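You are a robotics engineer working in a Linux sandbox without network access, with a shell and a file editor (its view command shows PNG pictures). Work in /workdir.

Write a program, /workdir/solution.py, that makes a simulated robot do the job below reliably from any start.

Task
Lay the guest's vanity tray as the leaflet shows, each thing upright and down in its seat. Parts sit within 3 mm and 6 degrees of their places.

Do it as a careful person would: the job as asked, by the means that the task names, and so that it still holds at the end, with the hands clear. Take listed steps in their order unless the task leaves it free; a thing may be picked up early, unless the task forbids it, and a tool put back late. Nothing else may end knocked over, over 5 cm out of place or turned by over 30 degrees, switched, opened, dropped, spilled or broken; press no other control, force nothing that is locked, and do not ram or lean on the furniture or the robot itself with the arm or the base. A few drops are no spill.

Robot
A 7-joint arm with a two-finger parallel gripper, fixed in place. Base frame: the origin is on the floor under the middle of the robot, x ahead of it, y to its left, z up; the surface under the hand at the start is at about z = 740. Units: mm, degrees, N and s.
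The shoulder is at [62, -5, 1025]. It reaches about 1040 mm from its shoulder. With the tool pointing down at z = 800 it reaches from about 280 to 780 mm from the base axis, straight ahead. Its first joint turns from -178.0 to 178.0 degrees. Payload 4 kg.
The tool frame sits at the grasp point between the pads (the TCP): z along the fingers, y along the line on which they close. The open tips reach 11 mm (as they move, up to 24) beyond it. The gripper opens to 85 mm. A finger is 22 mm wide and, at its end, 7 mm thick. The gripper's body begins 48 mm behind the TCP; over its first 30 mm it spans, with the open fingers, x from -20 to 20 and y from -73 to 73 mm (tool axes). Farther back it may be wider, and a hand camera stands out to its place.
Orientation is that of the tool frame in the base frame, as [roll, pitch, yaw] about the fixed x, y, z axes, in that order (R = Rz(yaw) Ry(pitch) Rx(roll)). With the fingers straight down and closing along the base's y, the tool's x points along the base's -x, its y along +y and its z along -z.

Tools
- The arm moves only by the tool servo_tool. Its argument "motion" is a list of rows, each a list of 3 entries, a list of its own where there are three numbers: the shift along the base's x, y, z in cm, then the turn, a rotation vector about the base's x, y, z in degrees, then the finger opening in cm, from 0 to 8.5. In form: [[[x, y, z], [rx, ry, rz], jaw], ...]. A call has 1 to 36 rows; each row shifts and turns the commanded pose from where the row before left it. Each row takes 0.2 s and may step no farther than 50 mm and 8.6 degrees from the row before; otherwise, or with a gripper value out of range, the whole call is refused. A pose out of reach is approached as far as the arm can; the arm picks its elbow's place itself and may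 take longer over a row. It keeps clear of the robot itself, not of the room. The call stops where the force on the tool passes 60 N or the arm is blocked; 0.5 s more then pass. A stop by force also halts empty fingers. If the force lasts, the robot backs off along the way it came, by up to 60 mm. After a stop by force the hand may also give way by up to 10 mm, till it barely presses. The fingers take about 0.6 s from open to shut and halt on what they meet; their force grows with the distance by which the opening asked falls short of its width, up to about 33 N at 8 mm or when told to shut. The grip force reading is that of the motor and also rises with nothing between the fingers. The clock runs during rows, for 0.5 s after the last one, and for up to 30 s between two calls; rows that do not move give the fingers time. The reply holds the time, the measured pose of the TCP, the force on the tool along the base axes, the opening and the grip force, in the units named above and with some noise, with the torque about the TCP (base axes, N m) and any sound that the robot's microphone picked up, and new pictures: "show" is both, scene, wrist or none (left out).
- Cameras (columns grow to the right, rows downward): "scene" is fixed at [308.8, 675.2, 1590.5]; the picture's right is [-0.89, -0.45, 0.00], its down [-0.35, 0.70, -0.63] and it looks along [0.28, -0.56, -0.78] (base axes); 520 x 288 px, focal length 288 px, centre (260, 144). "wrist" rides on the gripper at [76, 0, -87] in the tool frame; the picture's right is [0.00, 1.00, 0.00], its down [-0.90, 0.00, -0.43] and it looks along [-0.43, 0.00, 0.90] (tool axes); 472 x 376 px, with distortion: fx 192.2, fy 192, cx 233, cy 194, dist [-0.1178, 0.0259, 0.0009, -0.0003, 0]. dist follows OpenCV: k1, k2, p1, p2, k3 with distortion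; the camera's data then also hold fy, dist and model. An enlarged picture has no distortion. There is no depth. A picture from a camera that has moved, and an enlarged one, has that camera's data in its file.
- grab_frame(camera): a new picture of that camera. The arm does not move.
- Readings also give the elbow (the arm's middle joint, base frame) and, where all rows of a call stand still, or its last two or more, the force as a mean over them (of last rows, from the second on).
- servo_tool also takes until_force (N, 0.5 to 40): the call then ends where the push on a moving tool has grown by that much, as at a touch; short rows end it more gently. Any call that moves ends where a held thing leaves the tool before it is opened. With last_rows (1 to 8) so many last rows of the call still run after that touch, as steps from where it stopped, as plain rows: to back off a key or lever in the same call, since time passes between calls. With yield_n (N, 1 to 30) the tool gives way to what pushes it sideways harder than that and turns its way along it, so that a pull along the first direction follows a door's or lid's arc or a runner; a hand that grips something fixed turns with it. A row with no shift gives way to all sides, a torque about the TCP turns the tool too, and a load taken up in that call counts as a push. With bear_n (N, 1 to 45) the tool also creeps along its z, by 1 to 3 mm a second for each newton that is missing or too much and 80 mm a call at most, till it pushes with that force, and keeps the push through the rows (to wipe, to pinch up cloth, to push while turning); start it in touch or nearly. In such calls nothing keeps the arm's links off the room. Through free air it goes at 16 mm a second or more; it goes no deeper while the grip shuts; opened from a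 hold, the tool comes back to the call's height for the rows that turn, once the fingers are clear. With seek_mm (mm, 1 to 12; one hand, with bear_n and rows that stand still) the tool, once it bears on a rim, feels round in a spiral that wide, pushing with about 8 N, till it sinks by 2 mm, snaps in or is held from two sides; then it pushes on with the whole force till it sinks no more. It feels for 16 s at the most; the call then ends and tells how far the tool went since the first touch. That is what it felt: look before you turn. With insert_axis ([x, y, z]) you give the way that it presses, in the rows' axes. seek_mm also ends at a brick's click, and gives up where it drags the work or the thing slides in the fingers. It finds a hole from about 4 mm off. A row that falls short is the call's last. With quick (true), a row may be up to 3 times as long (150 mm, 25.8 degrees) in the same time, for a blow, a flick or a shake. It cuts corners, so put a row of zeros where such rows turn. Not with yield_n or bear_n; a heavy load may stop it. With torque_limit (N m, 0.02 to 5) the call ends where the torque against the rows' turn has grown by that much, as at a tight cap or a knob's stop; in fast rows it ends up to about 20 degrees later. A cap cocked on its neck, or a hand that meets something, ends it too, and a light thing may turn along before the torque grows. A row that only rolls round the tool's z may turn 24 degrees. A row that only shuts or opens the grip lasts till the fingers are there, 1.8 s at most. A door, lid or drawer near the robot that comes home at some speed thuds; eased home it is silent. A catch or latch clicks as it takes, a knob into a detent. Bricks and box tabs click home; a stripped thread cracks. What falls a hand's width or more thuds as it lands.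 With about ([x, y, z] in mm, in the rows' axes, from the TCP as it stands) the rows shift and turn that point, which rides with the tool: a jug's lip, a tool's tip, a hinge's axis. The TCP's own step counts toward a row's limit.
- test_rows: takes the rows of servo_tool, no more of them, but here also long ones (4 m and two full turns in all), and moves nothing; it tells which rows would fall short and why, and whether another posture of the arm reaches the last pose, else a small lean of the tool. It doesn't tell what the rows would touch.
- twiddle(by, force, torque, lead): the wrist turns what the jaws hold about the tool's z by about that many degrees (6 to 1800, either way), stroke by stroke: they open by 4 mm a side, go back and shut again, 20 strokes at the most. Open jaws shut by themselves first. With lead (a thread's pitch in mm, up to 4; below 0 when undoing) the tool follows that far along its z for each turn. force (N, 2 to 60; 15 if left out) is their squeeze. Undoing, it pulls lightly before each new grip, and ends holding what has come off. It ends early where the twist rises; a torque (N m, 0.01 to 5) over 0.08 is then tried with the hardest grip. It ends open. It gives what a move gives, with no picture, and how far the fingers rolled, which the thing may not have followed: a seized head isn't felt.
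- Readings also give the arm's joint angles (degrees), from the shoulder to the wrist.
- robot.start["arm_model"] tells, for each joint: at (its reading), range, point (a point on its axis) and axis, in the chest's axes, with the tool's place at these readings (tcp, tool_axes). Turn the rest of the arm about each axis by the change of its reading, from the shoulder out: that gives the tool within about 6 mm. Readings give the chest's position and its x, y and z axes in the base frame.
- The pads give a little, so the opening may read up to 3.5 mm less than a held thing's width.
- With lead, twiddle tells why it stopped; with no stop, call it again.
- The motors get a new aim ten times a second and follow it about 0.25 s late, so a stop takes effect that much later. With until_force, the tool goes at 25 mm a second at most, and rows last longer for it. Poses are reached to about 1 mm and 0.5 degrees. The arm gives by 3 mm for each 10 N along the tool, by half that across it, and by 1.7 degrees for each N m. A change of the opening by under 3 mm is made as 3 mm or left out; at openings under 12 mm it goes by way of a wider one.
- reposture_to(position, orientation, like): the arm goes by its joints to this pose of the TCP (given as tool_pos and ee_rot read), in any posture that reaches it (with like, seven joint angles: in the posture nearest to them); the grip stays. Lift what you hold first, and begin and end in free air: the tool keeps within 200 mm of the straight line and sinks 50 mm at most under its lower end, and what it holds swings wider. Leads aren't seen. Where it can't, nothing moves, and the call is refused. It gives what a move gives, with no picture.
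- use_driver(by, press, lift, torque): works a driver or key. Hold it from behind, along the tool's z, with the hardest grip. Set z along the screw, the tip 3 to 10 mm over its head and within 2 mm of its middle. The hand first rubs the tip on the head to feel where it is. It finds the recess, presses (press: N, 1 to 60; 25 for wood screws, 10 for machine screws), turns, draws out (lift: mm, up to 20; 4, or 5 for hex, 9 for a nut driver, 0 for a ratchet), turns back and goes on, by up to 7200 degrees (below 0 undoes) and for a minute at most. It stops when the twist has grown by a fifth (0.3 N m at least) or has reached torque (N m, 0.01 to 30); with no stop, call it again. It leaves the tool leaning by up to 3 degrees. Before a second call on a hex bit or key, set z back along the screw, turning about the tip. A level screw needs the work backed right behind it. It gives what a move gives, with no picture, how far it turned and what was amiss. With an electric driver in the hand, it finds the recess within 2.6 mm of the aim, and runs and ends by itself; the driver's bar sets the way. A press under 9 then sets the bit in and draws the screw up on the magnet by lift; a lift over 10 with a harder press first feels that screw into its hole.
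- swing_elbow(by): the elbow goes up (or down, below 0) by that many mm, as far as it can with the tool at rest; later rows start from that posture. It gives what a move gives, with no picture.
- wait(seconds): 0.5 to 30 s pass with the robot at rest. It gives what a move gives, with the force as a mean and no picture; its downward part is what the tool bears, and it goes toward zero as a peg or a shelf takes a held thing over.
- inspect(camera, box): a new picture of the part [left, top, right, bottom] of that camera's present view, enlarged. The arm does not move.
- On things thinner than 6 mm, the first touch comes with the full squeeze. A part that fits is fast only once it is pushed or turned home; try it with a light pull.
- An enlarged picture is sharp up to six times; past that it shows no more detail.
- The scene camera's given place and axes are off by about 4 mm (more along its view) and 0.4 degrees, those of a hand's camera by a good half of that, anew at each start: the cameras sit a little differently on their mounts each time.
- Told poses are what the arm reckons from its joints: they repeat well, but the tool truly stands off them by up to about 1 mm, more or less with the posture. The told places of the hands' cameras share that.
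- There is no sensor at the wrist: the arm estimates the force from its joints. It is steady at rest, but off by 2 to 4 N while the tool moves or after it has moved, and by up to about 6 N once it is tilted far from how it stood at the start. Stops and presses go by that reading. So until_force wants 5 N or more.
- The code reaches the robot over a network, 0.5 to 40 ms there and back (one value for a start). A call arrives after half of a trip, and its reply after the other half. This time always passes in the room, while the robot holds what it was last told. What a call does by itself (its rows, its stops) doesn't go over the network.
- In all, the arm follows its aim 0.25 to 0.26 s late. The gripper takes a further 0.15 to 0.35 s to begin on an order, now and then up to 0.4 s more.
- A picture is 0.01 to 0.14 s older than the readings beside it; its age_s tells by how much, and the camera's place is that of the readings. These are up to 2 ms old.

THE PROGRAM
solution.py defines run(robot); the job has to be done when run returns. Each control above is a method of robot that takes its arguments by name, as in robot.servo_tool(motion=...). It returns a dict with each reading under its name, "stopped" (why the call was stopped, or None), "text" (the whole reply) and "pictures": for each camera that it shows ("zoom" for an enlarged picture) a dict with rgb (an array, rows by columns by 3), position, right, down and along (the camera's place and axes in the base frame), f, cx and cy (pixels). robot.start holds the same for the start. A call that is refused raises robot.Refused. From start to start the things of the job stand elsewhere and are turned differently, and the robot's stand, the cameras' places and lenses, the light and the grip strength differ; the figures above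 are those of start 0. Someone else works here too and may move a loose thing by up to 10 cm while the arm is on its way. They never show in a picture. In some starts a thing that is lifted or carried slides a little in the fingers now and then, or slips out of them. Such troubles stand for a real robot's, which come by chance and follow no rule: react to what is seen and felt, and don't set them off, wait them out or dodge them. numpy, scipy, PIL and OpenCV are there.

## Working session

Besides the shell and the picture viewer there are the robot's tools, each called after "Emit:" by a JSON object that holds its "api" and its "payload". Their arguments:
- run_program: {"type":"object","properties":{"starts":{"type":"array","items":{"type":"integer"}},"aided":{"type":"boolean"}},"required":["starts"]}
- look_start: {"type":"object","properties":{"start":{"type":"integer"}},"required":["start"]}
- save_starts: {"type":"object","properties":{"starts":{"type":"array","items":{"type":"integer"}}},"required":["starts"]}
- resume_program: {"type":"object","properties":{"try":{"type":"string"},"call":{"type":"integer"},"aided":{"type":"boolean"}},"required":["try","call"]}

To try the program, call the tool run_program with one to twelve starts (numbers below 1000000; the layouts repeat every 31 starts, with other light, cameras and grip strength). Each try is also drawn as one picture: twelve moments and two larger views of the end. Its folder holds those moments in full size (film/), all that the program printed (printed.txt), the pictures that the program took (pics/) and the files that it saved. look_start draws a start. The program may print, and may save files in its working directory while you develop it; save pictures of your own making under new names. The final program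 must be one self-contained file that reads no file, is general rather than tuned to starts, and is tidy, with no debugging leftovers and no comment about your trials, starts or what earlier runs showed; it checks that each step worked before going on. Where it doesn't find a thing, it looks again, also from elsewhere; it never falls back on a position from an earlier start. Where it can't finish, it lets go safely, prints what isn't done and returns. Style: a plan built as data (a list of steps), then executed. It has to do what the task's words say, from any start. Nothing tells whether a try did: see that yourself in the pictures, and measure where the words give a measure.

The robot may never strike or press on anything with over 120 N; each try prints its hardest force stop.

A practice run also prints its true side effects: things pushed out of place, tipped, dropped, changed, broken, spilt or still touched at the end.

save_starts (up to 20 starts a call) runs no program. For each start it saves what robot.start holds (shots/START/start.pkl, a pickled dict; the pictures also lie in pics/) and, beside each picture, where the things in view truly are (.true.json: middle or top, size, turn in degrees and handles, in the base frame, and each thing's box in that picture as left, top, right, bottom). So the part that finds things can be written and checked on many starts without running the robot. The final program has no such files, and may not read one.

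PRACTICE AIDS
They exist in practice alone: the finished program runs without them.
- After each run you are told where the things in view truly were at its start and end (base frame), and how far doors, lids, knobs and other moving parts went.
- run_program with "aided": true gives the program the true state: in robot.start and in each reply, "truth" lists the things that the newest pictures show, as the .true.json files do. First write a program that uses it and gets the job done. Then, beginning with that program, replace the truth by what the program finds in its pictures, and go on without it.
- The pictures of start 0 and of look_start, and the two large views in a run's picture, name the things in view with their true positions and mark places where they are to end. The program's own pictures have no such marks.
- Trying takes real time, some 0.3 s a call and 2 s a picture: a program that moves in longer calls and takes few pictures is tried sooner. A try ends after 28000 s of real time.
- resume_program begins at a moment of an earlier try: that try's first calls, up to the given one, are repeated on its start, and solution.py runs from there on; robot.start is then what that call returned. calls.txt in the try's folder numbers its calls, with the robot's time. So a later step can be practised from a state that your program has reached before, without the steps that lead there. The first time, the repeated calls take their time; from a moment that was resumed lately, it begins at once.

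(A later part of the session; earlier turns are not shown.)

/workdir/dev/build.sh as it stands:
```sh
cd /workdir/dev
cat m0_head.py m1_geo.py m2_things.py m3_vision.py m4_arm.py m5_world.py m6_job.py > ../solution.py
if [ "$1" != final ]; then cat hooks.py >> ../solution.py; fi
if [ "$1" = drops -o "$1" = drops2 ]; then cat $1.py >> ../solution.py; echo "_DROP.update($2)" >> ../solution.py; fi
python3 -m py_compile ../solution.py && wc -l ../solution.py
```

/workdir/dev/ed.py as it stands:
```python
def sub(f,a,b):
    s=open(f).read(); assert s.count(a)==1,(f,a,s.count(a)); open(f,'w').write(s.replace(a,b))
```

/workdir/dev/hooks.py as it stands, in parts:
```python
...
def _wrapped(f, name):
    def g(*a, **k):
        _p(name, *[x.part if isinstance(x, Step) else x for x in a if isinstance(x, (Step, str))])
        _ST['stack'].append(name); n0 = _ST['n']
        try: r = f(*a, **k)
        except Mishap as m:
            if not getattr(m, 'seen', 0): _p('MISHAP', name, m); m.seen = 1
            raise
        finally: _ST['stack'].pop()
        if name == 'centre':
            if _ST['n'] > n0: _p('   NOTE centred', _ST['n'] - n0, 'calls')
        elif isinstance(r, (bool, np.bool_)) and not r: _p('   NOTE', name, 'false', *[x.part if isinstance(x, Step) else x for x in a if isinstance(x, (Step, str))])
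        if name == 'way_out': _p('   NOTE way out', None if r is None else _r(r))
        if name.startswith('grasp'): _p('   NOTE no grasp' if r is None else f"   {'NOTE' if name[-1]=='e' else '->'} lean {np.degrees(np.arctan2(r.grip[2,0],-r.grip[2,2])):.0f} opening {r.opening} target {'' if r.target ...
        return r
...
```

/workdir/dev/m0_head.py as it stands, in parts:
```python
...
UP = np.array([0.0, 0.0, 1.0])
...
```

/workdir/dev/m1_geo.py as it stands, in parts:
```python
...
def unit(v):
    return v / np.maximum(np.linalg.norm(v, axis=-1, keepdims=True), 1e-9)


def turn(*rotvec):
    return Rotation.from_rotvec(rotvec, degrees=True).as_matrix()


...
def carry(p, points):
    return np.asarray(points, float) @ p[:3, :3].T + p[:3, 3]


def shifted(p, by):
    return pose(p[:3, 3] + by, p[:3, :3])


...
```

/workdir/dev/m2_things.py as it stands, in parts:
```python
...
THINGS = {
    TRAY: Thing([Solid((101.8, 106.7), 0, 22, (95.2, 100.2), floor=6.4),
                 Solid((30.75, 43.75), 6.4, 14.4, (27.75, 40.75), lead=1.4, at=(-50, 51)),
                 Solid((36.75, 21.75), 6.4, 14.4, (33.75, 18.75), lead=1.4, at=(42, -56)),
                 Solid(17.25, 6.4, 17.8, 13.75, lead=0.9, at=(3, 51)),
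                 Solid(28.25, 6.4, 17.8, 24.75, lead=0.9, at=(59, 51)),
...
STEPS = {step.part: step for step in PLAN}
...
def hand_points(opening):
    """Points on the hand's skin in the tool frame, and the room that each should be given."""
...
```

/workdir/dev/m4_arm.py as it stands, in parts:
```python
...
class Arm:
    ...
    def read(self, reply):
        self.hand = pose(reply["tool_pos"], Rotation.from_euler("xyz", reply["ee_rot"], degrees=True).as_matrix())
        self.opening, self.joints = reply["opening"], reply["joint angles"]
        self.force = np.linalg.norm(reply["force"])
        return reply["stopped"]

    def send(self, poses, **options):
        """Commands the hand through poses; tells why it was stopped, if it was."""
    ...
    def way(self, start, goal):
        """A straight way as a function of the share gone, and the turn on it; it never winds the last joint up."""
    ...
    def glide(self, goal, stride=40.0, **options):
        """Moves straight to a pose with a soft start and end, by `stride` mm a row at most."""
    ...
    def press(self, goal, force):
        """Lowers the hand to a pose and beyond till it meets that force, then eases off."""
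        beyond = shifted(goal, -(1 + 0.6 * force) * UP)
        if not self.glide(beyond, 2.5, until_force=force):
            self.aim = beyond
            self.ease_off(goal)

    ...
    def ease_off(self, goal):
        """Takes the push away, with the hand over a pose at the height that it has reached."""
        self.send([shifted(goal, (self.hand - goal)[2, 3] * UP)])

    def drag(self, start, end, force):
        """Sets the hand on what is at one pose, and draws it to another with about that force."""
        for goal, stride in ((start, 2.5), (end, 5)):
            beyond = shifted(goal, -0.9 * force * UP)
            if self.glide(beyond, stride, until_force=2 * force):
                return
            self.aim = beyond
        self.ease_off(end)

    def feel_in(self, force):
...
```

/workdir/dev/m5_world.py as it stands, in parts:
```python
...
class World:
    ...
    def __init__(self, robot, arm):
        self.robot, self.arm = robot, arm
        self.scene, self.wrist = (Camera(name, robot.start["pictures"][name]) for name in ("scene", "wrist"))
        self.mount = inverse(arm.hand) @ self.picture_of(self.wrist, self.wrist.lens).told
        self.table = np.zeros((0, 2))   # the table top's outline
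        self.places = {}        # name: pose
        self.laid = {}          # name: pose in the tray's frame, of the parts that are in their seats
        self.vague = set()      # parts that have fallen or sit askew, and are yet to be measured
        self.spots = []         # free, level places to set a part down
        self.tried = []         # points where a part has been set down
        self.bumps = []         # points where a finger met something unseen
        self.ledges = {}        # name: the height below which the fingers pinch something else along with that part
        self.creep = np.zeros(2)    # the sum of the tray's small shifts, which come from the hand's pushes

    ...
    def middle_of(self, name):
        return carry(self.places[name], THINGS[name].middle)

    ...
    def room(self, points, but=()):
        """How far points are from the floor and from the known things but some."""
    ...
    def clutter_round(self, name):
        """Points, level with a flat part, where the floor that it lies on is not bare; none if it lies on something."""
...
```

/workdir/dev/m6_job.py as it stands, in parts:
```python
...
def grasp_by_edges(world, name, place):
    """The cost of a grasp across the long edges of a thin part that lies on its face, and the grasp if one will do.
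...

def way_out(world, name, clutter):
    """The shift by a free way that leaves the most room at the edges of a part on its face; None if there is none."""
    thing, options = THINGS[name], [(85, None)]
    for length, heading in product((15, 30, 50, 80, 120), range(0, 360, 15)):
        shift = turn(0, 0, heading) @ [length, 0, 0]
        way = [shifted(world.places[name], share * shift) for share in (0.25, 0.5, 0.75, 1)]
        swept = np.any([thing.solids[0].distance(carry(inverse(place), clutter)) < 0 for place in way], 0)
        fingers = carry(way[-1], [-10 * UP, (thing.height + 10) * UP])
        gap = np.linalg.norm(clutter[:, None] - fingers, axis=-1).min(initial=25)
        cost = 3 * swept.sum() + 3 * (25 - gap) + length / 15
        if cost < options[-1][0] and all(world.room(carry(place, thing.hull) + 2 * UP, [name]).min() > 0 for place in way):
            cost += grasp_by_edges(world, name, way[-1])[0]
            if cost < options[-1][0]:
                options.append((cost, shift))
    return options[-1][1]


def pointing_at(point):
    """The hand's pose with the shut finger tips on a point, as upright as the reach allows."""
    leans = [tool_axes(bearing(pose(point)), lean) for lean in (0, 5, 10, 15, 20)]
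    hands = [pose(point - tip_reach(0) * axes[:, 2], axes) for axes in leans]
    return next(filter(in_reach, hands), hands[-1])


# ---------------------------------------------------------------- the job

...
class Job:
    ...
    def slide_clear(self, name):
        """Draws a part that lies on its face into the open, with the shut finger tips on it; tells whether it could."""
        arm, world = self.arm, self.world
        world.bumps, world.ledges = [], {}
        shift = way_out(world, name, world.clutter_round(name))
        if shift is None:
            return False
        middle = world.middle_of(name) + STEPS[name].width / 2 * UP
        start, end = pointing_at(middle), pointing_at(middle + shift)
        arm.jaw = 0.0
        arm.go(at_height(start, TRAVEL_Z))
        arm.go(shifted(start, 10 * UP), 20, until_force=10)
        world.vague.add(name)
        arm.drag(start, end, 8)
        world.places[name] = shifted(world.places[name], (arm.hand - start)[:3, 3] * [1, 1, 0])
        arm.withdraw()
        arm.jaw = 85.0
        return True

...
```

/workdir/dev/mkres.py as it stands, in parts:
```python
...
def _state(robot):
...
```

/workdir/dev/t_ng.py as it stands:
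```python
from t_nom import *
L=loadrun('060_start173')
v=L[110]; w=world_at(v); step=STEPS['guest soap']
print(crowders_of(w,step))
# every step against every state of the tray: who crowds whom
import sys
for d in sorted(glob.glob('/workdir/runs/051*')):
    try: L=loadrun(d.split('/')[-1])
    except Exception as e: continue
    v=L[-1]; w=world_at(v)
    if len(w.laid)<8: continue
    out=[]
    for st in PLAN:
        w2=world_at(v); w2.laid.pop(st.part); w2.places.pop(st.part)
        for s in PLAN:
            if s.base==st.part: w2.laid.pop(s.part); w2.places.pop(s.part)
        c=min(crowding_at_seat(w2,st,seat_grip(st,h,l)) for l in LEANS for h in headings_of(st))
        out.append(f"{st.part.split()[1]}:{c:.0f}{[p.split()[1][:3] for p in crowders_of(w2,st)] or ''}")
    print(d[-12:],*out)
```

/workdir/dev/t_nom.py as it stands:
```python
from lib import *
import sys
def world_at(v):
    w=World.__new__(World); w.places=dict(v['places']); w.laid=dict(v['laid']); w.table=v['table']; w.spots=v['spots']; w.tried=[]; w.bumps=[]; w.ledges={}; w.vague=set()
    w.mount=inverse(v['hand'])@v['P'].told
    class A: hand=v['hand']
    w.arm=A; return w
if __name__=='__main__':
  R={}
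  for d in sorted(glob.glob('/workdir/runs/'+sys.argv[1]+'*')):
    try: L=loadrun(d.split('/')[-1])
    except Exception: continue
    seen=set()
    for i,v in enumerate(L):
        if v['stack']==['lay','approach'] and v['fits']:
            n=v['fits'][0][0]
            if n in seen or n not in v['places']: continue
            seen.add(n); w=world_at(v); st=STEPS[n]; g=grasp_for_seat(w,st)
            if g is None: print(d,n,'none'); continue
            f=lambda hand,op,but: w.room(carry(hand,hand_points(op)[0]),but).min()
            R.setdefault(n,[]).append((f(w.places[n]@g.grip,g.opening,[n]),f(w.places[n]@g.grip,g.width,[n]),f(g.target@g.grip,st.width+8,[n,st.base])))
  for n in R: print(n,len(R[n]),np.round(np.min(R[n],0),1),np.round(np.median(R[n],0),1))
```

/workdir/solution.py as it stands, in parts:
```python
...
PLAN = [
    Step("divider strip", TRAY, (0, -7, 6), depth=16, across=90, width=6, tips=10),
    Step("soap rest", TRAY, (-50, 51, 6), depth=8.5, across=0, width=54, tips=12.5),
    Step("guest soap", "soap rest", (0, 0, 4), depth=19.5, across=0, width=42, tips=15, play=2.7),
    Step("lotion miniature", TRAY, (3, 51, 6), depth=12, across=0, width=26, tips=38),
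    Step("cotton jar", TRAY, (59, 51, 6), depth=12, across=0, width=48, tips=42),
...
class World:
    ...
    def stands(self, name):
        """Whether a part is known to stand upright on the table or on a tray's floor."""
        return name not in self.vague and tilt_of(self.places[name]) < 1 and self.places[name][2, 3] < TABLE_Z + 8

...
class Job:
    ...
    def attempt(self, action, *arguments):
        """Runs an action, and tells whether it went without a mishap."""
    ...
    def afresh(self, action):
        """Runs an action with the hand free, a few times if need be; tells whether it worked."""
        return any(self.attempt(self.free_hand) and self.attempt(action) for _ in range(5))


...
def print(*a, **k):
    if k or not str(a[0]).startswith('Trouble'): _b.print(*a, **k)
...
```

```bash
cd /workdir/dev; ls ../runs/*/log.pkl | sed 's/_start.*//' | uniq -c | tail -30; df -h /workdir | tail -1; sed -i "s#051\*#04*#" t_ng.py; python3 t_ng.py | head -40
```

```text
      4 ../runs/017
      4 ../runs/018
      4 ../runs/019
     10 ../runs/020
      5 ../runs/021
      4 ../runs/022
      4 ../runs/023
     12 ../runs/024
     12 ../runs/025
      6 ../runs/026
      3 ../runs/027
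      3 ../runs/029
     12 ../runs/030
      2 ../runs/032
      1 ../runs/034
      6 ../runs/035
      8 ../runs/043
      8 ../runs/044
      6 ../runs/045
      1 ../runs/047
      6 ../runs/048
      6 ../runs/049
      6 ../runs/050
      1 ../runs/054
      1 ../runs/055
      1 ../runs/056
      6 ../runs/057
      4 ../runs/058
      4 ../runs/059
      4 ../runs/060
/dev/vda        252G   13G   69G  16% /
['lotion miniature']
043_start139 strip:104['cup', 'soa', 'sto'] rest:279['min', 'cup'] soap:267['min'] miniature:1 jar:1 stopper:0 stone:1 cup:0
s/043_start5 strip:104['cup', 'soa', 'sto'] rest:280['min', 'cup'] soap:267['min'] miniature:1 jar:1 stopper:0 stone:1 cup:0
/043_start52 strip:104['cup', 'soa', 'sto'] rest:278['min', 'cup'] soap:268['min'] miniature:1 jar:0 stopper:0 stone:2 cup:0
/043_start94 strip:104['cup', 'soa', 'sto'] rest:279['min', 'cup'] soap:268['min'] miniature:1 jar:1 stopper:0 stone:1 cup:0
/044_start11 strip:104['cup', 'soa', 'sto'] rest:280['min', 'cup'] soap:273['min'] miniature:1 jar:1 stopper:0 stone:2 cup:0
044_start131 strip:104['cup', 'soa', 'sto'] rest:280['min', 'cup'] soap:274['min'] miniature:1 jar:1 stopper:0 stone:2 cup:0
044_start138 strip:104['cup', 'soa', 'sto'] rest:280['min', 'cup'] soap:270['min'] miniature:1 jar:1 stopper:0 stone:2 cup:0
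044_start139 strip:104['cup', 'soa', 'sto'] rest:280['min', 'cup'] soap:267['min'] miniature:1 jar:1 stopper:0 stone:1 cup:0
s/044_start5 strip:104['cup', 'soa', 'sto'] rest:288['min', 'cup'] soap:287['min'] miniature:1 jar:1 stopper:0 stone:1 cup:0
/044_start75 strip:104['cup', 'soa', 'sto'] rest:280['min', 'cup'] soap:268['min'] miniature:1 jar:1 stopper:0 stone:2 cup:0
/044_start94 strip:104['cup', 'soa', 'sto'] rest:280['min', 'cup'] soap:268['min'] miniature:1 jar:1 stopper:0 stone:2 cup:0
/045_start14 strip:104['cup', 'soa', 'sto'] rest:280['min', 'cup'] soap:268['min'] miniature:1 jar:1 stopper:0 stone:2 cup:0
/045_start22 strip:104['cup', 'soa', 'sto'] rest:284['min', 'cup'] soap:268['min'] miniature:1 jar:1 stopper:0 stone:3 cup:0
/045_start27 strip:104['cup', 'soa', 'sto'] rest:280['min', 'cup'] soap:279['min'] miniature:1 jar:1 stopper:0 stone:2 cup:0
s/045_start3 strip:104['cup', 'soa', 'sto'] rest:282['min', 'cup'] soap:275['min'] miniature:1 jar:1 stopper:0 stone:2 cup:0
/048_start25 strip:104['cup', 'soa', 'sto'] rest:277['min', 'cup'] soap:267['min'] miniature:1 jar:1 stopper:0 stone:2 cup:0
s/048_start3 strip:104['cup', 'soa', 'sto'] rest:280['min', 'cup'] soap:268['min'] miniature:1 jar:1 stopper:0 stone:1 cup:0
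s/048_start9 strip:103['cup', 'soa', 'sto'] rest:284['min', 'cup'] soap:268['min'] miniature:1 jar:0 stopper:0 stone:1 cup:0
```

```bash
cd /workdir/dev; time python3 t_nom.py 04; bash build.sh drops2 "dict(parts=['divider'], times=4, only=1, low=0.15, seed=0)"
```

```text
divider strip 35 [10.7 10.  12. ] [10.7 10.  12. ]
soap rest 25 [19.1 12.5 16.3] [19.1 12.5 16.3]
guest soap 25 [17.1 12.9  9. ] [19.7 15.   9.6]
lotion miniature 25 [26.2 26.3  6.7] [34.  33.2  7.6]
cotton jar 25 [ 9.3 11.3 10.5] [16.5 18.9 11.7]
jar stopper 25 [17.8 16.  24.3] [17.8 16.  25.2]
pumice stone 21 [11.9  7.7  9.7] [15.1 11.  10.1]
rinsing cup 21 [37.2 44.9 26. ] [61.  54.  32.2]
2033 ../solution.py
real	1m34.863s
user	1m34.542s
sys	0m0.409s
```

Emit:
{"api": "run_program", "payload": {"starts": [162,165,168,171], "aided": true}}

```text
start 162: the program ran to its end; ended at 4056 s after 1871 calls; force stops 0; side effects: none; picture: runs/061_start162/film.png
truly, at the start (base frame, mm): vanity tray middle [585.0, 190.0, 751.0], turned -92.0 degrees; divider strip middle [588.0, 374.0, 762.0], turned -177.0 degrees; soap rest middle [524.0, 460.0, 756.0], turned -87.0 degrees; guest soap middle [643.0, 467.0, 760.0], turned -87.0 degrees; lotion miniature middle [593.0, -28.0, 785.0], turned -87.0 degrees; cotton jar middle [684.0, -117.0, 780.0], turned -87.0 degrees; jar stopper middle [594.0, -123.0, 759.0], turned -87.0 degrees; pumice stone middle [521.0, -70.0, 758.0], turned -87.0 degrees; rinsing cup middle [678.0, -23.0, 786.0], turned -87.0 degrees; jar parts tray middle [606.0, -75.0, 746.0], turned -87.0 degrees
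truly, at the end (base frame, mm): vanity tray middle [585.0, 190.0, 751.0], turned -92.0 degrees; divider strip middle [600.0, -72.0, 747.0], turned -103.0 degrees; soap rest middle [524.0, 461.0, 756.0], turned -87.0 degrees; guest soap middle [643.0, 467.0, 760.0], turned -87.0 degrees; lotion miniature middle [462.0, -251.0, 781.0], turned -149.0 degrees; cotton jar middle [691.0, -112.0, 780.0], turned -87.0 degrees; jar stopper middle [610.0, -315.0, 755.0], turned -77.0 degrees; pumice stone middle [526.0, -67.0, 758.0], turned -95.0 degrees; rinsing cup middle [685.0, -18.0, 786.0], turned -87.0 degrees; jar parts tray middle [613.0, -69.0, 746.0], turned -87.0 degrees; soap parts tray middle [585.0, 429.0, 748.0], turned -87.0 degrees
Not laid: divider strip, soap rest, guest soap, lotion miniature, cotton jar, jar stopper, pumice stone, rinsing cup.

start 165: the program ran to its end; ended at 787 s after 395 calls; force stops 0; side effects: none; picture: runs/061_start165/film.png
truly, at the start (base frame, mm): vanity tray middle [610.0, 130.0, 751.0], turned -92.0 degrees; divider strip middle [568.0, 333.0, 762.0], turned 171.0 degrees; soap rest middle [524.0, 432.0, 756.0], turned -99.0 degrees; guest soap middle [642.0, 412.0, 760.0], turned -99.0 degrees; lotion miniature middle [585.0, -92.0, 785.0], turned -99.0 degrees; cotton jar middle [654.0, -198.0, 780.0], turned -99.0 degrees; jar stopper middle [566.0, -184.0, 759.0], turned -99.0 degrees; pumice stone middle [505.0, -116.0, 758.0], turned -99.0 degrees; rinsing cup middle [669.0, -105.0, 786.0], turned -99.0 degrees; jar parts tray middle [588.0, -140.0, 746.0], turned -99.0 degrees
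truly, at the end (base frame, mm): vanity tray middle [609.0, 123.0, 751.0], turned -92.0 degrees; divider strip middle [602.0, 123.0, 764.0], turned 88.0 degrees; soap rest middle [524.0, 432.0, 756.0], turned -99.0 degrees; guest soap middle [642.0, 412.0, 760.0], turned -99.0 degrees; lotion miniature middle [585.0, -92.0, 785.0], turned -99.0 degrees; cotton jar middle [654.0, -198.0, 780.0], turned -99.0 degrees; jar stopper middle [566.0, -184.0, 759.0], turned -99.0 degrees; pumice stone middle [505.0, -116.0, 758.0], turned -99.0 degrees; rinsing cup middle [669.0, -105.0, 786.0], turned -99.0 degrees; jar parts tray middle [588.0, -140.0, 746.0], turned -99.0 degrees; vanity tray leaflet middle [951.0, 152.0, 873.0], turned -93.0 degrees; soap parts tray middle [577.0, 387.0, 748.0], turned -99.0 degrees
enough

start 168: the program ran to its end; ended at 247 s after 119 calls; force stops 0; side effects: none; picture: runs/061_start168/film.png
truly, at the start (base frame, mm): vanity tray middle [718.0, 125.0, 751.0], turned -89.0 degrees; divider strip middle [640.0, 317.0, 762.0], turned -176.0 degrees; soap rest middle [573.0, 402.0, 756.0], turned -86.0 degrees; guest soap middle [693.0, 412.0, 760.0], turned -86.0 degrees; lotion miniature middle [698.0, -87.0, 785.0], turned -75.0 degrees; cotton jar middle [804.0, -156.0, 780.0], turned -75.0 degrees; jar stopper middle [717.0, -179.0, 759.0], turned -75.0 degrees; pumice stone middle [635.0, -143.0, 758.0], turned -75.0 degrees; rinsing cup middle [780.0, -65.0, 786.0], turned -75.0 degrees
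truly, at the end (base frame, mm): 
enough

start 171: the program ran to its end; ended at 1194 s after 613 calls; force stops 0; side effects: none; picture: runs/061_start171/film.png
truly, at the start (base frame, mm): vanity tray middle [636.0, 104.0, 751.0], turned -90.0 degrees; divider strip middle [587.0, 320.0, 762.0], turned 158.0 degrees; soap rest middle [565.0, 426.0, 756.0], turned -112.0 degrees; guest soap middle [676.0, 381.0, 760.0], turned -112.0 degrees; lotion miniature middle [674.0, -170.0, 785.0], turned -94.0 degrees; cotton jar middle [752.0, -269.0, 780.0], turned -94.0 degrees; jar stopper middle [663.0, -263.0, 759.0], turned -94.0 degrees; pumice stone middle [596.0, -202.0, 758.0], turned -94.0 degrees; rinsing cup middle [759.0, -175.0, 786.0], turned -94.0 degrees; jar parts tray middle [681.0, -217.0, 746.0], turned -94.0 degrees
truly, at the end (base frame, mm): vanity tray middle [636.0, 104.0, 751.0], turned -90.0 degrees; divider strip middle [629.0, 104.0, 764.0], turned -90.0 degrees; soap rest middle [567.0, 432.0, 756.0], turned -111.0 degrees; guest soap middle [678.0, 389.0, 760.0], turned -111.0 degrees; lotion miniature middle [674.0, -170.0, 785.0], turned -94.0 degrees; cotton jar middle [753.0, -269.0, 780.0], turned -94.0 degrees; jar stopper middle [663.0, -264.0, 759.0], turned -94.0 degrees; pumice stone middle [602.0, -197.0, 758.0], turned -90.0 degrees; vanity tray leaflet middle [938.0, 99.0, 873.0], turned -92.0 degrees; jar parts tray middle [681.0, -218.0, 746.0], turned -94.0 degrees; soap parts tray middle [610.0, 378.0, 748.0], turned -111.0 degrees
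enough
```

```bash
cd /workdir/dev; python3 cyc.py 061; for s in 162 168; do echo; cat ../runs/061_start$s/printed.txt | tail -3; done
```

```text
061_start162 Not laid: divider strip, soap rest, gues
    strip #8 z758 t90 a tip
    strip #26 z768 t111 a slide !stopper !miniature a slide A:miniature [lotion miniature gone] a slide a slide A:stopper a slide a slide a slide a slide a slide a slide a slide [could not seated] A:miniature a slide a slide a slide a slide a slide a slide a slide a slide [could not 
061_start165 enough
    strip #8 z763 t93 ax2 tip
    strip #32 z769 t95 a tip
    strip #50 z761 t90 
    strip #62 z761 t90 ax2 tip OK
061_start168 enough
    strip #8 z764 t92 ax2 tip
    strip #32 z764 t180 
061_start171 enough
    strip #8 z758 t85 a tip [part slipped out] a tip
    strip #38 z770 t7 a [arm met something way] a [met something way] a slide a [met something way] a slide a [met something way] a slide a [met something way] a slide a [met something way] a slide a [met something way] a slide a [met something way] a slide a tip
    strip #207 z757 t83 a tip OK

Not laid: divider strip, soap rest, guest soap, lotion miniature, cotton jar, jar stopper, pumice stone, rinsing cup.

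enough
```

View /workdir/runs/061_start162/film.png

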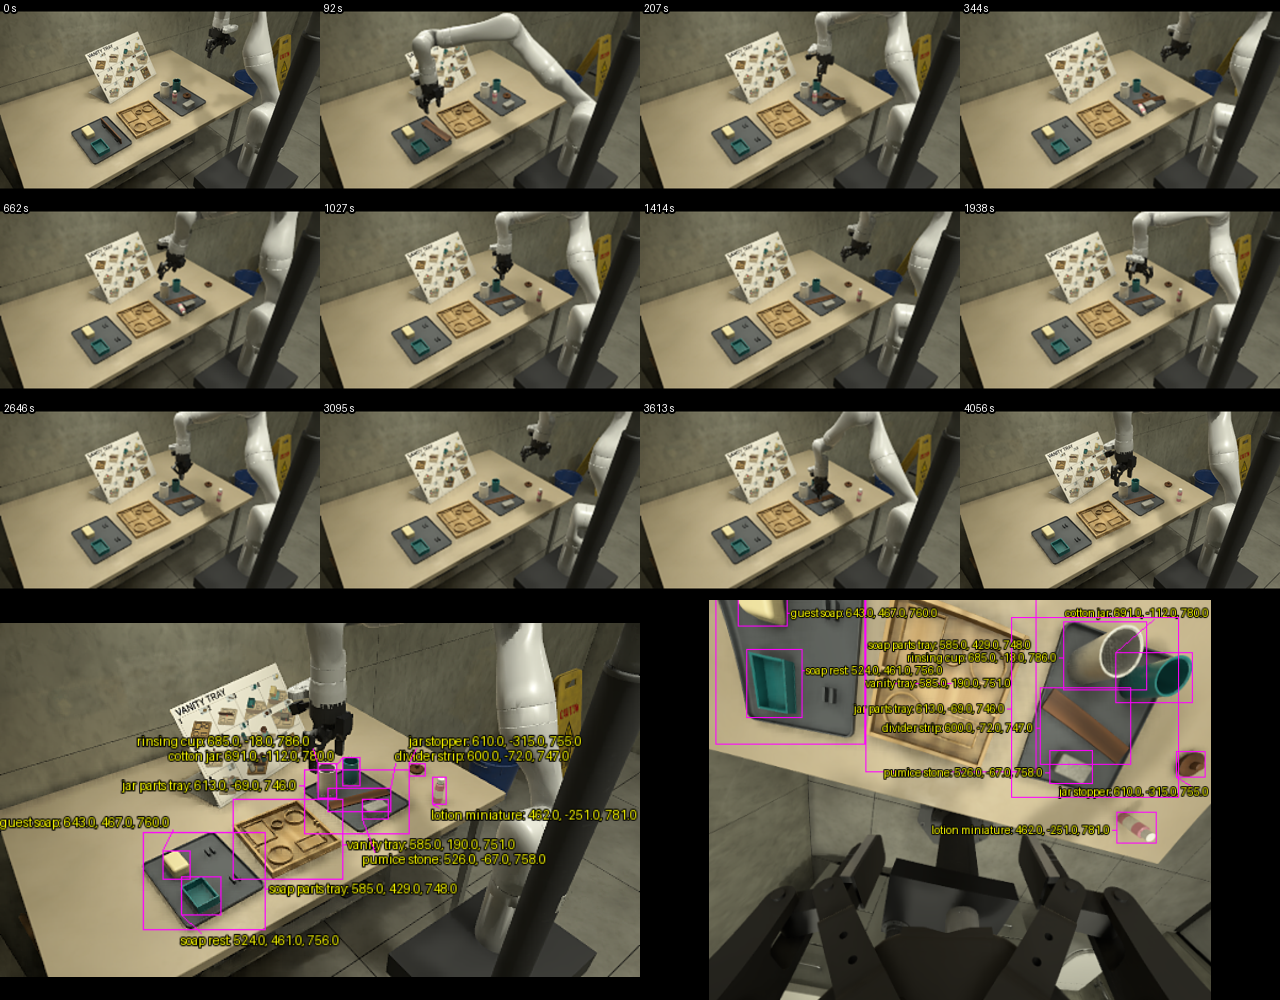

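```bash
cd /workdir/dev; grep -n "NOTE way out\|MISHAP\|MOVED\|NOTE DROP" ../runs/061_start162/dbg.txt | cut -c1-150 | head -60
```

```text
79:      MOVED divider strip [578.0, 351.0, 758.0] yaw -167.0 tilt 90 [753.0, 763.0] was [588.0, 375.0, 803.0]
81:   NOTE DROP divider strip share 0.48 moving
82:MISHAP lay .
166:      MOVED divider strip [646.0, 438.0, 1078.0] yaw 124.0 tilt 115 [1067.0, 1089.0] was [659.0, 447.0, 1107.0]
168:      MOVED divider strip [632.0, 428.0, 1092.0] yaw 124.0 tilt 114 [1081.0, 1102.0] was [646.0, 438.0, 1078.0]
183:      MOVED divider strip [511.0, -327.0, 758.0] yaw 144.0 tilt 0 [740.0, 776.0] was [509.0, -326.0, 782.0]
225:      MOVED divider strip [542.0, -85.0, 866.0] yaw -158.0 tilt 0 [848.0, 884.0] was [512.0, -326.0, 866.0]
227:      MOVED divider strip [563.0, -101.0, 768.0] yaw -135.0 tilt 111 [753.0, 783.0] was [542.0, -85.0, 866.0]
229:   NOTE DROP divider strip share 0.47 still
230:MISHAP lay .
300:   NOTE way out [-56.6, -56.6, 0.0]
304:      MOVED divider strip [565.0, -102.0, 767.0] yaw -130.0 tilt 105 [744.0, 790.0] was [563.0, -102.0, 768.0]
306:      MOVED jar stopper [593.0, -118.0, 764.0] yaw -87.0 tilt 18 [740.0, 787.0] was [594.0, -123.0, 759.0]
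307:      MOVED pumice stone [521.0, -71.0, 760.0] yaw -87.0 tilt 5 [743.0, 777.0] was [521.0, -70.0, 758.0]
309:      MOVED divider strip [560.0, -105.0, 756.0] yaw -114.0 tilt 75 [744.0, 768.0] was [565.0, -102.0, 767.0]
310:      MOVED lotion miniature [507.0, -13.0, 760.0] yaw 78.0 tilt 85 [739.0, 781.0] was [589.0, -24.0, 785.0]
347:   NOTE way out None
359:MISHAP approach the lotion miniature is gone from its place
405:   NOTE way out [25.0, 43.3, 0.0]
410:      MOVED divider strip [559.0, -105.0, 752.0] yaw -114.0 tilt 89 [744.0, 760.0] was [559.0, -105.0, 756.0]
443:   NOTE way out None
484:   NOTE way out [35.4, 35.4, 0.0]
489:      MOVED divider strip [593.0, -78.0, 751.0] yaw -103.0 tilt 90 [744.0, 759.0] was [559.0, -105.0, 752.0]
491:      MOVED divider strip [593.0, -77.0, 747.0] yaw -103.0 tilt 90 [744.0, 750.0] was [593.0, -78.0, 751.0]
525:   NOTE way out [0.0, 15.0, 0.0]
564:   NOTE way out [13.0, 7.5, 0.0]
604:   NOTE way out [0.0, 15.0, 0.0]
642:   NOTE way out [0.0, 15.0, 0.0]
680:   NOTE way out [0.0, 15.0, 0.0]
719:   NOTE way out [13.0, 7.5, 0.0]
726:MISHAP lay the divider strip could not be seated
1010:   NOTE way out [0.0, 15.0, 0.0]
1049:   NOTE way out [0.0, 15.0, 0.0]
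1088:   NOTE way out [0.0, 15.0, 0.0]
1127:   NOTE way out [0.0, 15.0, 0.0]
1166:   NOTE way out [0.0, 15.0, 0.0]
1205:   NOTE way out [0.0, 15.0, 0.0]
1242:   NOTE way out [0.0, 15.0, 0.0]
1280:   NOTE way out [0.0, 15.0, 0.0]
1286:MISHAP lay the divider strip could not be seated
1346:   NOTE way out [0.0, 15.0, 0.0]
1384:   NOTE way out [0.0, 15.0, 0.0]
1423:   NOTE way out [0.0, 15.0, 0.0]
1462:   NOTE way out [0.0, 15.0, 0.0]
1500:   NOTE way out [0.0, 15.0, 0.0]
1539:   NOTE way out [0.0, 15.0, 0.0]
1576:   NOTE way out [0.0, 15.0, 0.0]
1613:   NOTE way out [0.0, 15.0, 0.0]
1620:MISHAP lay the divider strip could not be seated
1680:   NOTE way out [0.0, 15.0, 0.0]
1718:   NOTE way out [0.0, 15.0, 0.0]
1756:   NOTE way out [0.0, 15.0, 0.0]
1795:   NOTE way out [0.0, 15.0, 0.0]
1834:   NOTE way out [0.0, 15.0, 0.0]
1873:   NOTE way out [0.0, 15.0, 0.0]
1912:   NOTE way out [0.0, 15.0, 0.0]
1949:   NOTE way out [0.0, 15.0, 0.0]
1956:MISHAP lay the divider strip could not be seated
2016:   NOTE way out [0.0, 15.0, 0.0]
2054:   NOTE way out [0.0, 15.0, 0.0]
```

```bash
cd /workdir/dev; grep -n "NOTE way out\|MISHAP\|MOVED\|NOTE DROP" ../runs/061_start171/dbg.txt | cut -c1-150 | head -50
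```

```text
75:      MOVED divider strip [595.0, 281.0, 802.0] yaw 178.0 tilt 0 [784.0, 821.0] was [587.0, 319.0, 802.0]
77:      MOVED divider strip [598.0, 294.0, 758.0] yaw 164.0 tilt 85 [753.0, 764.0] was [595.0, 281.0, 802.0]
79:   NOTE DROP divider strip share 0.18 still
80:MISHAP lay .
154:      MOVED divider strip [598.0, 291.0, 757.0] yaw 164.0 tilt 85 [752.0, 763.0] was [598.0, 294.0, 758.0]
162:MISHAP tip_over the part slipped out of the fingers
244:      MOVED divider strip [680.0, 371.0, 1076.0] yaw 119.0 tilt 112 [1066.0, 1086.0] was [695.0, 379.0, 1105.0]
246:      MOVED divider strip [672.0, 367.0, 1092.0] yaw 119.0 tilt 115 [1082.0, 1103.0] was [680.0, 371.0, 1076.0]
261:      MOVED divider strip [485.0, -224.0, 758.0] yaw 62.0 tilt 0 [740.0, 776.0] was [486.0, -224.0, 780.0]
303:      MOVED divider strip [553.0, -80.0, 770.0] yaw 74.0 tilt 9 [740.0, 799.0] was [484.0, -224.0, 802.0]
305:   NOTE DROP divider strip share 0.65 moving
306:MISHAP lay .
309:      MOVED divider strip [552.0, -79.0, 770.0] yaw 74.0 tilt 7 [740.0, 799.0] was [553.0, -79.0, 770.0]
434:      MOVED divider strip [531.0, -212.0, 753.0] yaw -55.0 tilt 84 [740.0, 765.0] was [492.0, -341.0, 815.0]
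435:MISHAP lay the arm met something on its way
507:MISHAP approach the fingers met something on the way to the divider strip
569:   NOTE way out [-26.0, -15.0, 0.0]
608:MISHAP approach the fingers met something on the way to the divider strip
670:   NOTE way out [-26.0, -15.0, 0.0]
709:MISHAP approach the fingers met something on the way to the divider strip
771:   NOTE way out [-26.0, -15.0, 0.0]
810:MISHAP approach the fingers met something on the way to the divider strip
872:   NOTE way out [-15.0, -26.0, 0.0]
911:MISHAP approach the fingers met something on the way to the divider strip
973:   NOTE way out [-60.0, -103.9, 0.0]
1012:MISHAP approach the fingers met something on the way to the divider strip
1074:   NOTE way out [-60.0, -103.9, 0.0]
1113:MISHAP approach the fingers met something on the way to the divider strip
1175:   NOTE way out [-60.0, -103.9, 0.0]
1216:      MOVED divider strip [536.0, -212.0, 753.0] yaw -55.0 tilt 84 [740.0, 766.0] was [533.0, -213.0, 753.0]
1228:      MOVED divider strip [715.0, -315.0, 1079.0] yaw -114.0 tilt 116 [1068.0, 1089.0] was [733.0, -323.0, 1108.0]
1230:      MOVED divider strip [706.0, -311.0, 1095.0] yaw -114.0 tilt 115 [1084.0, 1105.0] was [715.0, -315.0, 1079.0]
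1245:      MOVED divider strip [540.0, -428.0, 758.0] yaw -42.0 tilt 0 [740.0, 776.0] was [539.0, -427.0, 775.0]
1289:      MOVED divider strip [566.0, -41.0, 757.0] yaw 47.0 tilt 83 [740.0, 775.0] was [526.0, -206.0, 811.0]
1291:   NOTE DROP divider strip share 0.71 moving
1292:MISHAP lay .
1374:      MOVED divider strip [775.0, -67.0, 1078.0] yaw -95.0 tilt 114 [1068.0, 1088.0] was [788.0, -67.0, 1104.0]
1376:      MOVED divider strip [767.0, -66.0, 1095.0] yaw -95.0 tilt 115 [1084.0, 1105.0] was [775.0, -67.0, 1078.0]
1391:      MOVED divider strip [484.0, -231.0, 758.0] yaw -119.0 tilt 2 [740.0, 776.0] was [485.0, -231.0, 776.0]
```

```bash
cd /workdir/dev; sed -n '425,436p;494,510p;566,580p' ../runs/061_start171/dbg.txt | cut -c1-190; echo; sed -n '602,612p' ../runs/061_start162/dbg.txt | cut -c1-190
```

```text
      fit divider strip (5, 5, 0, 0, 0, 2.6) q=0.92/0.68 [490.5, -342.3, 740.0] yaw 96.7 tilt 0.0 by [-0.2, 0.0, 0.0]
      fit divider strip (5, 5, 0, 0, 0, 2.6) q=0.92/0.68 [490.5, -342.3, 740.0] yaw 96.7 tilt 0.0 by [2.2, -4.0, 0.0]
  #161 t=314 9 until=8 [491.0, -341.2, 774.0] [179.9, 0.1, -83.3] F [-0.7, -0.2, -1.7] op 30.4 J-35,49,4,83,-4,47,-41  
take divider strip
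  #162 t=315 1 [490.9, -341.1, 774.1] [179.9, 0.1, -83.3] F [-1.0, 0.2, -0.9] op 5.9 J-35,49,4,83,-4,47,-41  
  #163 t=318 8 [491.0, -341.0, 850.0] [179.9, 0.1, -83.3] F [-0.1, -0.9, -0.8] op 5.9 J-35,43,5,80,-4,57,-41  
      TRUTH divider strip [492.0, -341.0, 815.0] yaw -83.0 tilt 1 [797.0, 833.0] was [491.0, -341.0, 758.0]
  #164 t=320 21 [542.6, -173.0, 850.8] [179.8, 0.0, -17.5] F [-1.1, -0.2, -0.8] op 0.0 J-26,39,-10,88,8,52,-4 stopped in row 10 
      STOP stopped in row 10: the held thing left the tool; the commanded pose is now the measured one
      MOVED divider strip [531.0, -212.0, 753.0] yaw -55.0 tilt 84 [740.0, 765.0] was [492.0, -341.0, 815.0]
MISHAP lay the arm met something on its way
free_hand
      fit divider strip (5, 5, 6, 10, 10, 10) q=0.92/0.65 [515.8, -223.0, 751.4] yaw 124.8 tilt 84.6 by [1.8, 0.8, 5.1]
      fit divider strip (3, 3, 3, 6, 6, 3) q=0.92/0.65 [515.8, -223.0, 751.4] yaw 124.8 tilt 84.5 by [0.0, -0.0, -0.0]
move_aside divider strip
approach divider strip
  #187 t=362 16 [529.8, -213.1, 904.9] [180.0, -5.1, -55.1] F [-1.4, -1.3, -1.1] op 60.5 J-27,32,-6,89,7,54,-37  
  #188 pic 66
      fit divider strip (5, 5, 0, 0, 0, 2.6) q=0.96/0.73 [514.9, -222.3, 751.4] yaw 124.4 tilt 84.5 by [-0.8, 0.7, 0.0]
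      fit divider strip (5, 5, 0, 0, 0, 2.6) q=0.96/0.73 [514.9, -222.3, 751.4] yaw 124.4 tilt 84.5 by [-0.8, 0.7, 0.0]
  #189 t=364 4 [528.4, -211.6, 792.0] [-180.0, -5.0, -55.2] F [-1.2, -1.4, -0.3] op 60.5 J-25,42,-4,96,9,37,-39  
  #190 pic 67
      fit divider strip (5, 5, 0, 0, 0, 2.6) q=0.87/0.67 [516.2, -223.0, 751.4] yaw 125.0 tilt 84.5 by [1.3, -0.7, 0.0]
      fit divider strip (5, 5, 0, 0, 0, 2.6) q=0.87/0.67 [516.2, -223.0, 751.4] yaw 125.0 tilt 84.5 by [1.3, -0.7, 0.0]
  #191 t=366 8 until=8 [530.4, -212.2, 772.4] [-179.7, -5.1, -55.0] F [-2.2, -2.8, 1.9] op 60.5 J-25,44,-3,96,9,34,-39 stopped in row 8: 
MISHAP approach the fingers met something on the way to the divider strip
free_hand
  #192 t=368 1 [529.8, -212.5, 771.0] [179.9, -5.0, -55.0] F [-1.3, -0.8, -1.0] op 70.4 J-25,44,-3,96,9,35,-39  
  #193 t=370 8 [530.2, -212.5, 904.8] [-179.9, -4.8, -55.0] F [0.2, -2.2, -0.3] op 70.4 J-26,32,-4,89,6,54,-36  
  #218 t=414 8 [397.7, 335.0, 1020.0] [179.9, -20.0, 40.1] F [-0.1, 0.1, -1.7] op 85.1 J11,15,-43,101,20,48,-22  
  #219 pic 80
way_out divider strip
   NOTE way out [-26.0, -15.0, 0.0]
  #220 t=418 17 [530.6, -213.1, 904.0] [-179.9, -0.3, -24.5] F [-0.9, -0.5, -0.9] op 0.0 J-34,36,-15,84,10,60,-8  
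  #221 t=424 8 until=10 [530.0, -212.7, 789.6] [180.0, -0.2, -24.4] F [-0.3, -1.2, -1.6] op 0.0 J-32,45,-12,90,12,44,-10  
  #222 t=426 9 until=16 [529.6, -212.7, 781.7] [-179.9, -0.6, -24.4] F [-1.2, -1.0, -0.7] op 0.0 J-32,46,-12,91,12,43,-10 stopped in row 9: 
  #223 t=428 7 [529.7, -213.1, 905.2] [180.0, 0.1, -24.4] F [0.2, -0.4, -2.4] op 0.0 J-33,36,-14,83,9,61,-7  
trace divider strip
  #224 t=432 19 [523.4, -175.8, 903.9] [179.9, 0.3, 100.5] F [-1.8, -1.2, -1.3] op 85.1 J-47,41,-46,88,32,64,94  
  #225 pic 81
  #226 t=435 13 [564.9, -200.1, 904.3] [-179.9, 0.5, 20.4] F [-1.0, -1.4, -0.2] op 85.1 J-34,41,-24,76,17,66,29  
  #227 pic 82
  #228 t=439 15 [542.6, -248.5, 904.8] [180.0, 0.3, -69.4] F [-1.0, -2.2, -0.1] op 85.1 J-28,38,-2,77,1,64,-42  
  #229 pic 83

  #250 pic 89
way_out divider strip
   NOTE way out [0.0, 15.0, 0.0]
  #251 t=517 14 [594.1, -77.2, 903.5] [-179.9, 0.1, -8.0] F [1.0, -0.9, 1.2] op 0.0 J-9,38,-2,78,1,63,0  
  #252 t=523 9 until=10 [593.8, -76.8, 783.3] [-179.9, 0.1, -8.5] F [0.0, 0.9, 0.3] op 0.0 J-9,47,-1,85,1,46,-1  
  #253 t=525 9 until=16 [593.7, -76.6, 773.9] [-179.9, 0.0, -8.4] F [-4.5, 0.7, 14.4] op 0.0 J-9,48,-1,85,1,45,-1  
  #254 t=527 4 until=16 [595.9, -70.0, 774.3] [179.7, -0.3, -7.2] F [1.1, 0.1, 0.3] op 0.0 J-8,48,-1,86,2,45,-1 stopped in row 4: 
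  #255 t=529 8 [596.1, -70.0, 905.1] [179.7, -0.4, -7.2] F [-0.1, 0.9, -0.8] op 0.0 J-8,38,-2,79,1,62,-1  
trace divider strip
  #256 t=533 19 [575.2, -34.6, 904.6] [179.9, 0.0, 117.5] F [0.6, -2.8, 0.2] op 85.1 J-23,39,-33,83,23,63,103  
  #257 pic 90
```

```bash
cd /workdir/dev; cat > /tmp/e2.py <<'E'
import sys; sys.path.insert(0,'/workdir/dev')
from ed import sub
sub('m4_arm.py','''        """Sets the hand on what is at one pose, and draws it to another with about that force."""
        for goal, stride in ((start, 2.5), (end, 5)):
            beyond = shifted(goal, -0.9 * force * UP)
            if self.glide(beyond, stride, until_force=2 * force):
                return
            self.aim = beyond
        self.ease_off(end)
''','''        """Sets the hand on what is at one pose, and draws it to another while it bears on it with that force."""
        self.press(start, force)
        self.send([self.aim] * 5, bear_n=force)
        self.glide(shifted(self.aim, (end - start)[:3, 3]), 5, bear_n=force, until_force=2 * force)
''')
sub('m5_world.py','''        self.bumps = [] ''','''        self.slides = []        # the starts and the shifts of the slides that have been tried
        self.bumps = [] ''')
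sub('m6_job.py','''    thing, options = THINGS[name], [(85, None)]
    for length, heading in product((15, 30, 50, 80, 120), range(0, 360, 15)):
        shift = turn(0, 0, heading) @ [length, 0, 0]
''','''    thing, options = THINGS[name], [(85, None)]
    touch = world.middle_of(name) + STEPS[name].width / 2 * UP
    in_vain = [shift for start, shift in world.slides if np.linalg.norm(start - touch) < 8]
    for length, heading in product((15, 30, 50, 80, 120), range(0, 360, 15)):
        shift = turn(0, 0, heading) @ [length, 0, 0]
''')
sub('m6_job.py','''        cost = 3 * swept.sum() + 3 * (25 - gap) + length / 15
        if cost < options[-1][0] and all(world.room(carry(place, thing.hull) + 2 * UP, [name]).min() > 0 for place in way):
            cost += grasp_by_edges(world, name, way[-1])[0]
            if cost < options[-1][0]:
                options.append((cost, shift))
    return options[-1][1]
''','''        cost = 3 * swept.sum() + 3 * (25 - gap) + length / 15 + 60 * sum(unit(shift) @ unit(s) > 0.6 for s in in_vain)
        body = np.vstack([carry(place, thing.hull) + 2 * UP for place in way])
        hand = np.vstack([carry(pointing_at(touch + share * shift), hand_points(0)[0]) for share in (0, 0.5, 1)])
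        if cost < options[-1][0] and world.room(np.vstack([body, hand]), [name]).min() > 0:
            cost += grasp_by_edges(world, name, way[-1])[0]
            if cost < options[-1][0]:
                options.append((cost, (touch, shift)))
    return options[-1][1]
''')
sub('m6_job.py','''    """The shift by a free way that leaves the most room at the edges of a part on its face; None if there is none."""''','''    """Where to touch a part on its face, and a free shift that leaves room at its edges; None if there is none."""''')
sub('m6_job.py','''        shift = way_out(world, name, world.clutter_round(name))
        if shift is None:
            return False
        middle = world.middle_of(name) + STEPS[name].width / 2 * UP
        start, end = pointing_at(middle), pointing_at(middle + shift)
''','''        slide = way_out(world, name, world.clutter_round(name))
        if slide is None:
            return False
        world.slides.append(slide)
        start, end = map(pointing_at, np.cumsum(slide, 0))
''')
# pointing_at is used by way_out: keep it above
s=open('m6_job.py').read()
a=s.index('def pointing_at'); b=s.index('# ---------------------------------------------------------------- the job')
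blk=s[a:b]; s=s[:a]+s[b:]
s=s.replace('def way_out(',blk+'def way_out(',1)
open('m6_job.py','w').write(s)
sub('t_nom.py','w.tried=[];','w.tried=[]; w.slides=[];')
E
python3 /tmp/e2.py; sed -n '/^def pointing_at/,/^THIN/p' m6_job.py; grep -n "way_out(" ../runs/061_start171/dbg.txt | head -2; grep -n "" ../runs/061_start171/calls.txt | sed -n '186,196p' | cut -c1-120; cat mkres.py
```

```text
def pointing_at(point):
    """The hand's pose with the shut finger tips on a point, as upright as the reach allows."""
    leans = [tool_axes(bearing(pose(point)), lean) for lean in (0, 5, 10, 15, 20)]
    hands = [pose(point - tip_reach(0) * axes[:, 2], axes) for axes in leans]
    return next(filter(in_reach, hands), hands[-1])


def way_out(world, name, clutter):
    """Where to touch a part on its face, and a free shift that leaves room at its edges; None if there is none."""
    thing, options = THINGS[name], [(85, None)]
    touch = world.middle_of(name) + STEPS[name].width / 2 * UP
    in_vain = [shift for start, shift in world.slides if np.linalg.norm(start - touch) < 8]
    for length, heading in product((15, 30, 50, 80, 120), range(0, 360, 15)):
        shift = turn(0, 0, heading) @ [length, 0, 0]
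        way = [shifted(world.places[name], share * shift) for share in (0.25, 0.5, 0.75, 1)]
        swept = np.any([thing.solids[0].distance(carry(inverse(place), clutter)) < 0 for place in way], 0)
        fingers = carry(way[-1], [-10 * UP, (thing.height + 10) * UP])
        gap = np.linalg.norm(clutter[:, None] - fingers, axis=-1).min(initial=25)
        cost = 3 * swept.sum() + 3 * (25 - gap) + length / 15 + 60 * sum(unit(shift) @ unit(s) > 0.6 for s in in_vain)
        body = np.vstack([carry(place, thing.hull) + 2 * UP for place in way])
        hand = np.vstack([carry(pointing_at(touch + share * shift), hand_points(0)[0]) for share in (0, 0.5, 1)])
        if cost < options[-1][0] and world.room(np.vstack([body, hand]), [name]).min() > 0:
            cost += grasp_by_edges(world, name, way[-1])[0]
            if cost < options[-1][0]:
                options.append((cost, (touch, shift)))
    return options[-1][1]


# ---------------------------------------------------------------- the job

THIN = 10.0     # a part thinner than this shows the camera only its edge, and hides how it slides in the fingers
186:186 355.0 s inspect
187:187 362.1 s servo_tool
188:188 362.1 s inspect
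189:189 363.8 s servo_tool
190:190 363.8 s inspect
191:191 366.3 s servo_tool
192:192 367.5 s servo_tool
193:193 369.6 s servo_tool
194:194 371.9 s servo_tool
195:195 371.9 s inspect
196:196 374.1 s servo_tool
# builds a resume harness: state of start 52 + the body given in a file
from lib import *
import sys,os
L=loadrun(sys.argv[2]); v=L[int(sys.argv[3])]
R=lambda m: 'np.array(%s)'%np.round(m,6).tolist()
s='''
def _state(robot):
    st = dict(robot.start); st['pictures'] = {c: robot.grab_frame(camera=c)['pictures'][c] for c in ('scene', 'wrist')}
    if 'tool_pos' not in st: st.update({k: x for k, x in robot.wait(seconds=0.5).items() if k != 'pictures'})
    r = _Rob(robot); r.start = st; job = Job(r); w = job.world
    w.wrist.offset = %s; w.wrist.tint = %s; w.table = %s
    w.places = {%s}
    w.laid = {%s}
    job.arm.jaw = job.arm.opening
    return job
'''%(R(v['offset']),R(v['tint']),R(v['table']),', '.join(f'{n!r}: {R(p)}' for n,p in v['places'].items()),', '.join(f'{n!r}: {R(p)}' for n,p in v['laid'].items()))
os.system('bash build.sh')
open('../solution.py','a').write(s+open(sys.argv[1]).read())
```

```bash
cd /workdir/dev; cat > hloop.py <<'E'

def run(robot):
    try:
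        job = _state(robot); world = job.world; world.vague.update(n for n in STEPS if n in world.places and n not in world.laid and not world.stands(n))
        job.tries = dict.fromkeys(STEPS, 3)
        ready = job.afresh(world.take_stock)
        while ready and not all(map(job.is_done, PLAN[:_ONLY])):
            agenda = job.agenda()
            if not job.tries[agenda[0].part]: break
            ready = job.attempt(job.lay, agenda[0]) or job.afresh(world.take_stock)
        print('done', list(world.laid))
    finally:
        for v in _LOG:
            v['pic'] = dict(v['pic']); v['pic']['rgb'] = cv2.imencode('.png', v['pic']['rgb'])[1]
        _pk.dump(_LOG, open('log.pkl', 'wb'))
E
sed -i "s/None if r is None else _r(r))/None if r is None else _r(r[1]))/" hooks.py; python3 mkres.py hloop.py 061_start171 67; echo "_ONLY = 1" >> ../solution.py
```

```text
1985 ../solution.py
```

Emit:
{"api": "resume_program", "payload": {"try": "061_start171", "call": 193, "aided": true}}

```text
start 171: the program ran to its end; ended at 637 s after 141 calls; force stops 0; side effects: none; picture: runs/062_start171/film.png
truly, at the start (base frame, mm): vanity tray middle [636.0, 104.0, 751.0], turned -90.0 degrees; divider strip middle [587.0, 320.0, 762.0], turned 158.0 degrees; soap rest middle [565.0, 426.0, 756.0], turned -112.0 degrees; guest soap middle [676.0, 381.0, 760.0], turned -112.0 degrees; lotion miniature middle [674.0, -170.0, 785.0], turned -94.0 degrees; cotton jar middle [752.0, -269.0, 780.0], turned -94.0 degrees; jar stopper middle [663.0, -263.0, 759.0], turned -94.0 degrees; pumice stone middle [596.0, -202.0, 758.0], turned -94.0 degrees; rinsing cup middle [759.0, -175.0, 786.0], turned -94.0 degrees; jar parts tray middle [681.0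, -217.0, 746.0], turned -94.0 degrees
truly, at the end (base frame, mm): vanity tray middle [637.0, 102.0, 751.0], turned -90.0 degrees; divider strip middle [630.0, 102.0, 764.0], turned 90.0 degrees; soap rest middle [567.0, 432.0, 756.0], turned -111.0 degrees; guest soap middle [678.0, 389.0, 760.0], turned -111.0 degrees; lotion miniature middle [674.0, -170.0, 785.0], turned -94.0 degrees; cotton jar middle [753.0, -269.0, 780.0], turned -94.0 degrees; jar stopper middle [663.0, -263.0, 759.0], turned -94.0 degrees; pumice stone middle [597.0, -202.0, 758.0], turned -94.0 degrees; vanity tray leaflet middle [938.0, 99.0, 873.0], turned -92.0 degrees; jar parts tray middle [681.0, -217.0, 746.0], turned -94.0 degrees; soap parts tray middle [610.0, 378.0, 748.0], turned -111.0 degrees
Trouble: the fingers met something on the way to the divider strip.
done ['divider strip']
```

```bash
cd /workdir/dev; grep -n -A9 "NOTE way out" ../runs/062_start171/dbg.txt | cut -c1-175
```

```text
124:   NOTE way out [-26.0, -15.0, 0.0]
125-  #54 t=463 17 [530.6, -213.7, 904.8] [-179.9, 0.1, -24.3] F [1.0, 0.2, -0.6] op 0.0 J-35,36,-17,83,11,61,-9  
126-  #55 t=468 8 until=10 [530.7, -213.4, 789.6] [-179.9, 0.1, -24.3] F [-0.3, -1.5, -0.6] op 0.0 J-33,46,-15,90,15,45,-12  
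127-  #56 t=470 9 until=8 [530.6, -214.1, 781.9] [-179.9, 0.1, -24.3] F [-0.7, -0.5, 0.9] op 0.0 J-33,47,-15,90,15,44,-12 stopped in row 8: 
128-  #57 t=472 5 bear_=8 [530.9, -214.1, 781.8] [-179.9, -0.1, -24.3] F [-3.0, -0.2, 7.9] op 0.0 J-33,46,-15,90,15,44,-12  
129-  #58 t=474 8 bear_=8 until=16 [506.6, -228.4, 779.5] [-179.8, -0.4, -24.3] F [0.3, -0.3, 7.1] op 0.0 J-36,45,-15,94,15,41,-10  
130-      MOVED divider strip [507.0, -226.0, 751.0] yaw -55.0 tilt 85 [740.0, 762.0] was [531.0, -212.0, 753.0]
131-  #59 t=476 8 [504.7, -228.5, 901.8] [179.8, -0.1, -24.3] F [-2.0, -0.3, -1.2] op 0.0 J-38,34,-17,87,11,59,-6  
132-  #60 t=477 1 [506.9, -228.6, 905.4] [-179.8, -0.4, -24.3] F [-1.9, -1.5, -1.1] op 0.0 J-38,34,-17,87,11,59,-6  
133-trace divider strip
```

```bash
cd /workdir/dev; cp m?_*.py old/c11/; bash build.sh drops2 "dict(parts=['soap'], times=3, only=3, low=0.15, seed=0)"
```

```text
2035 ../solution.py
```

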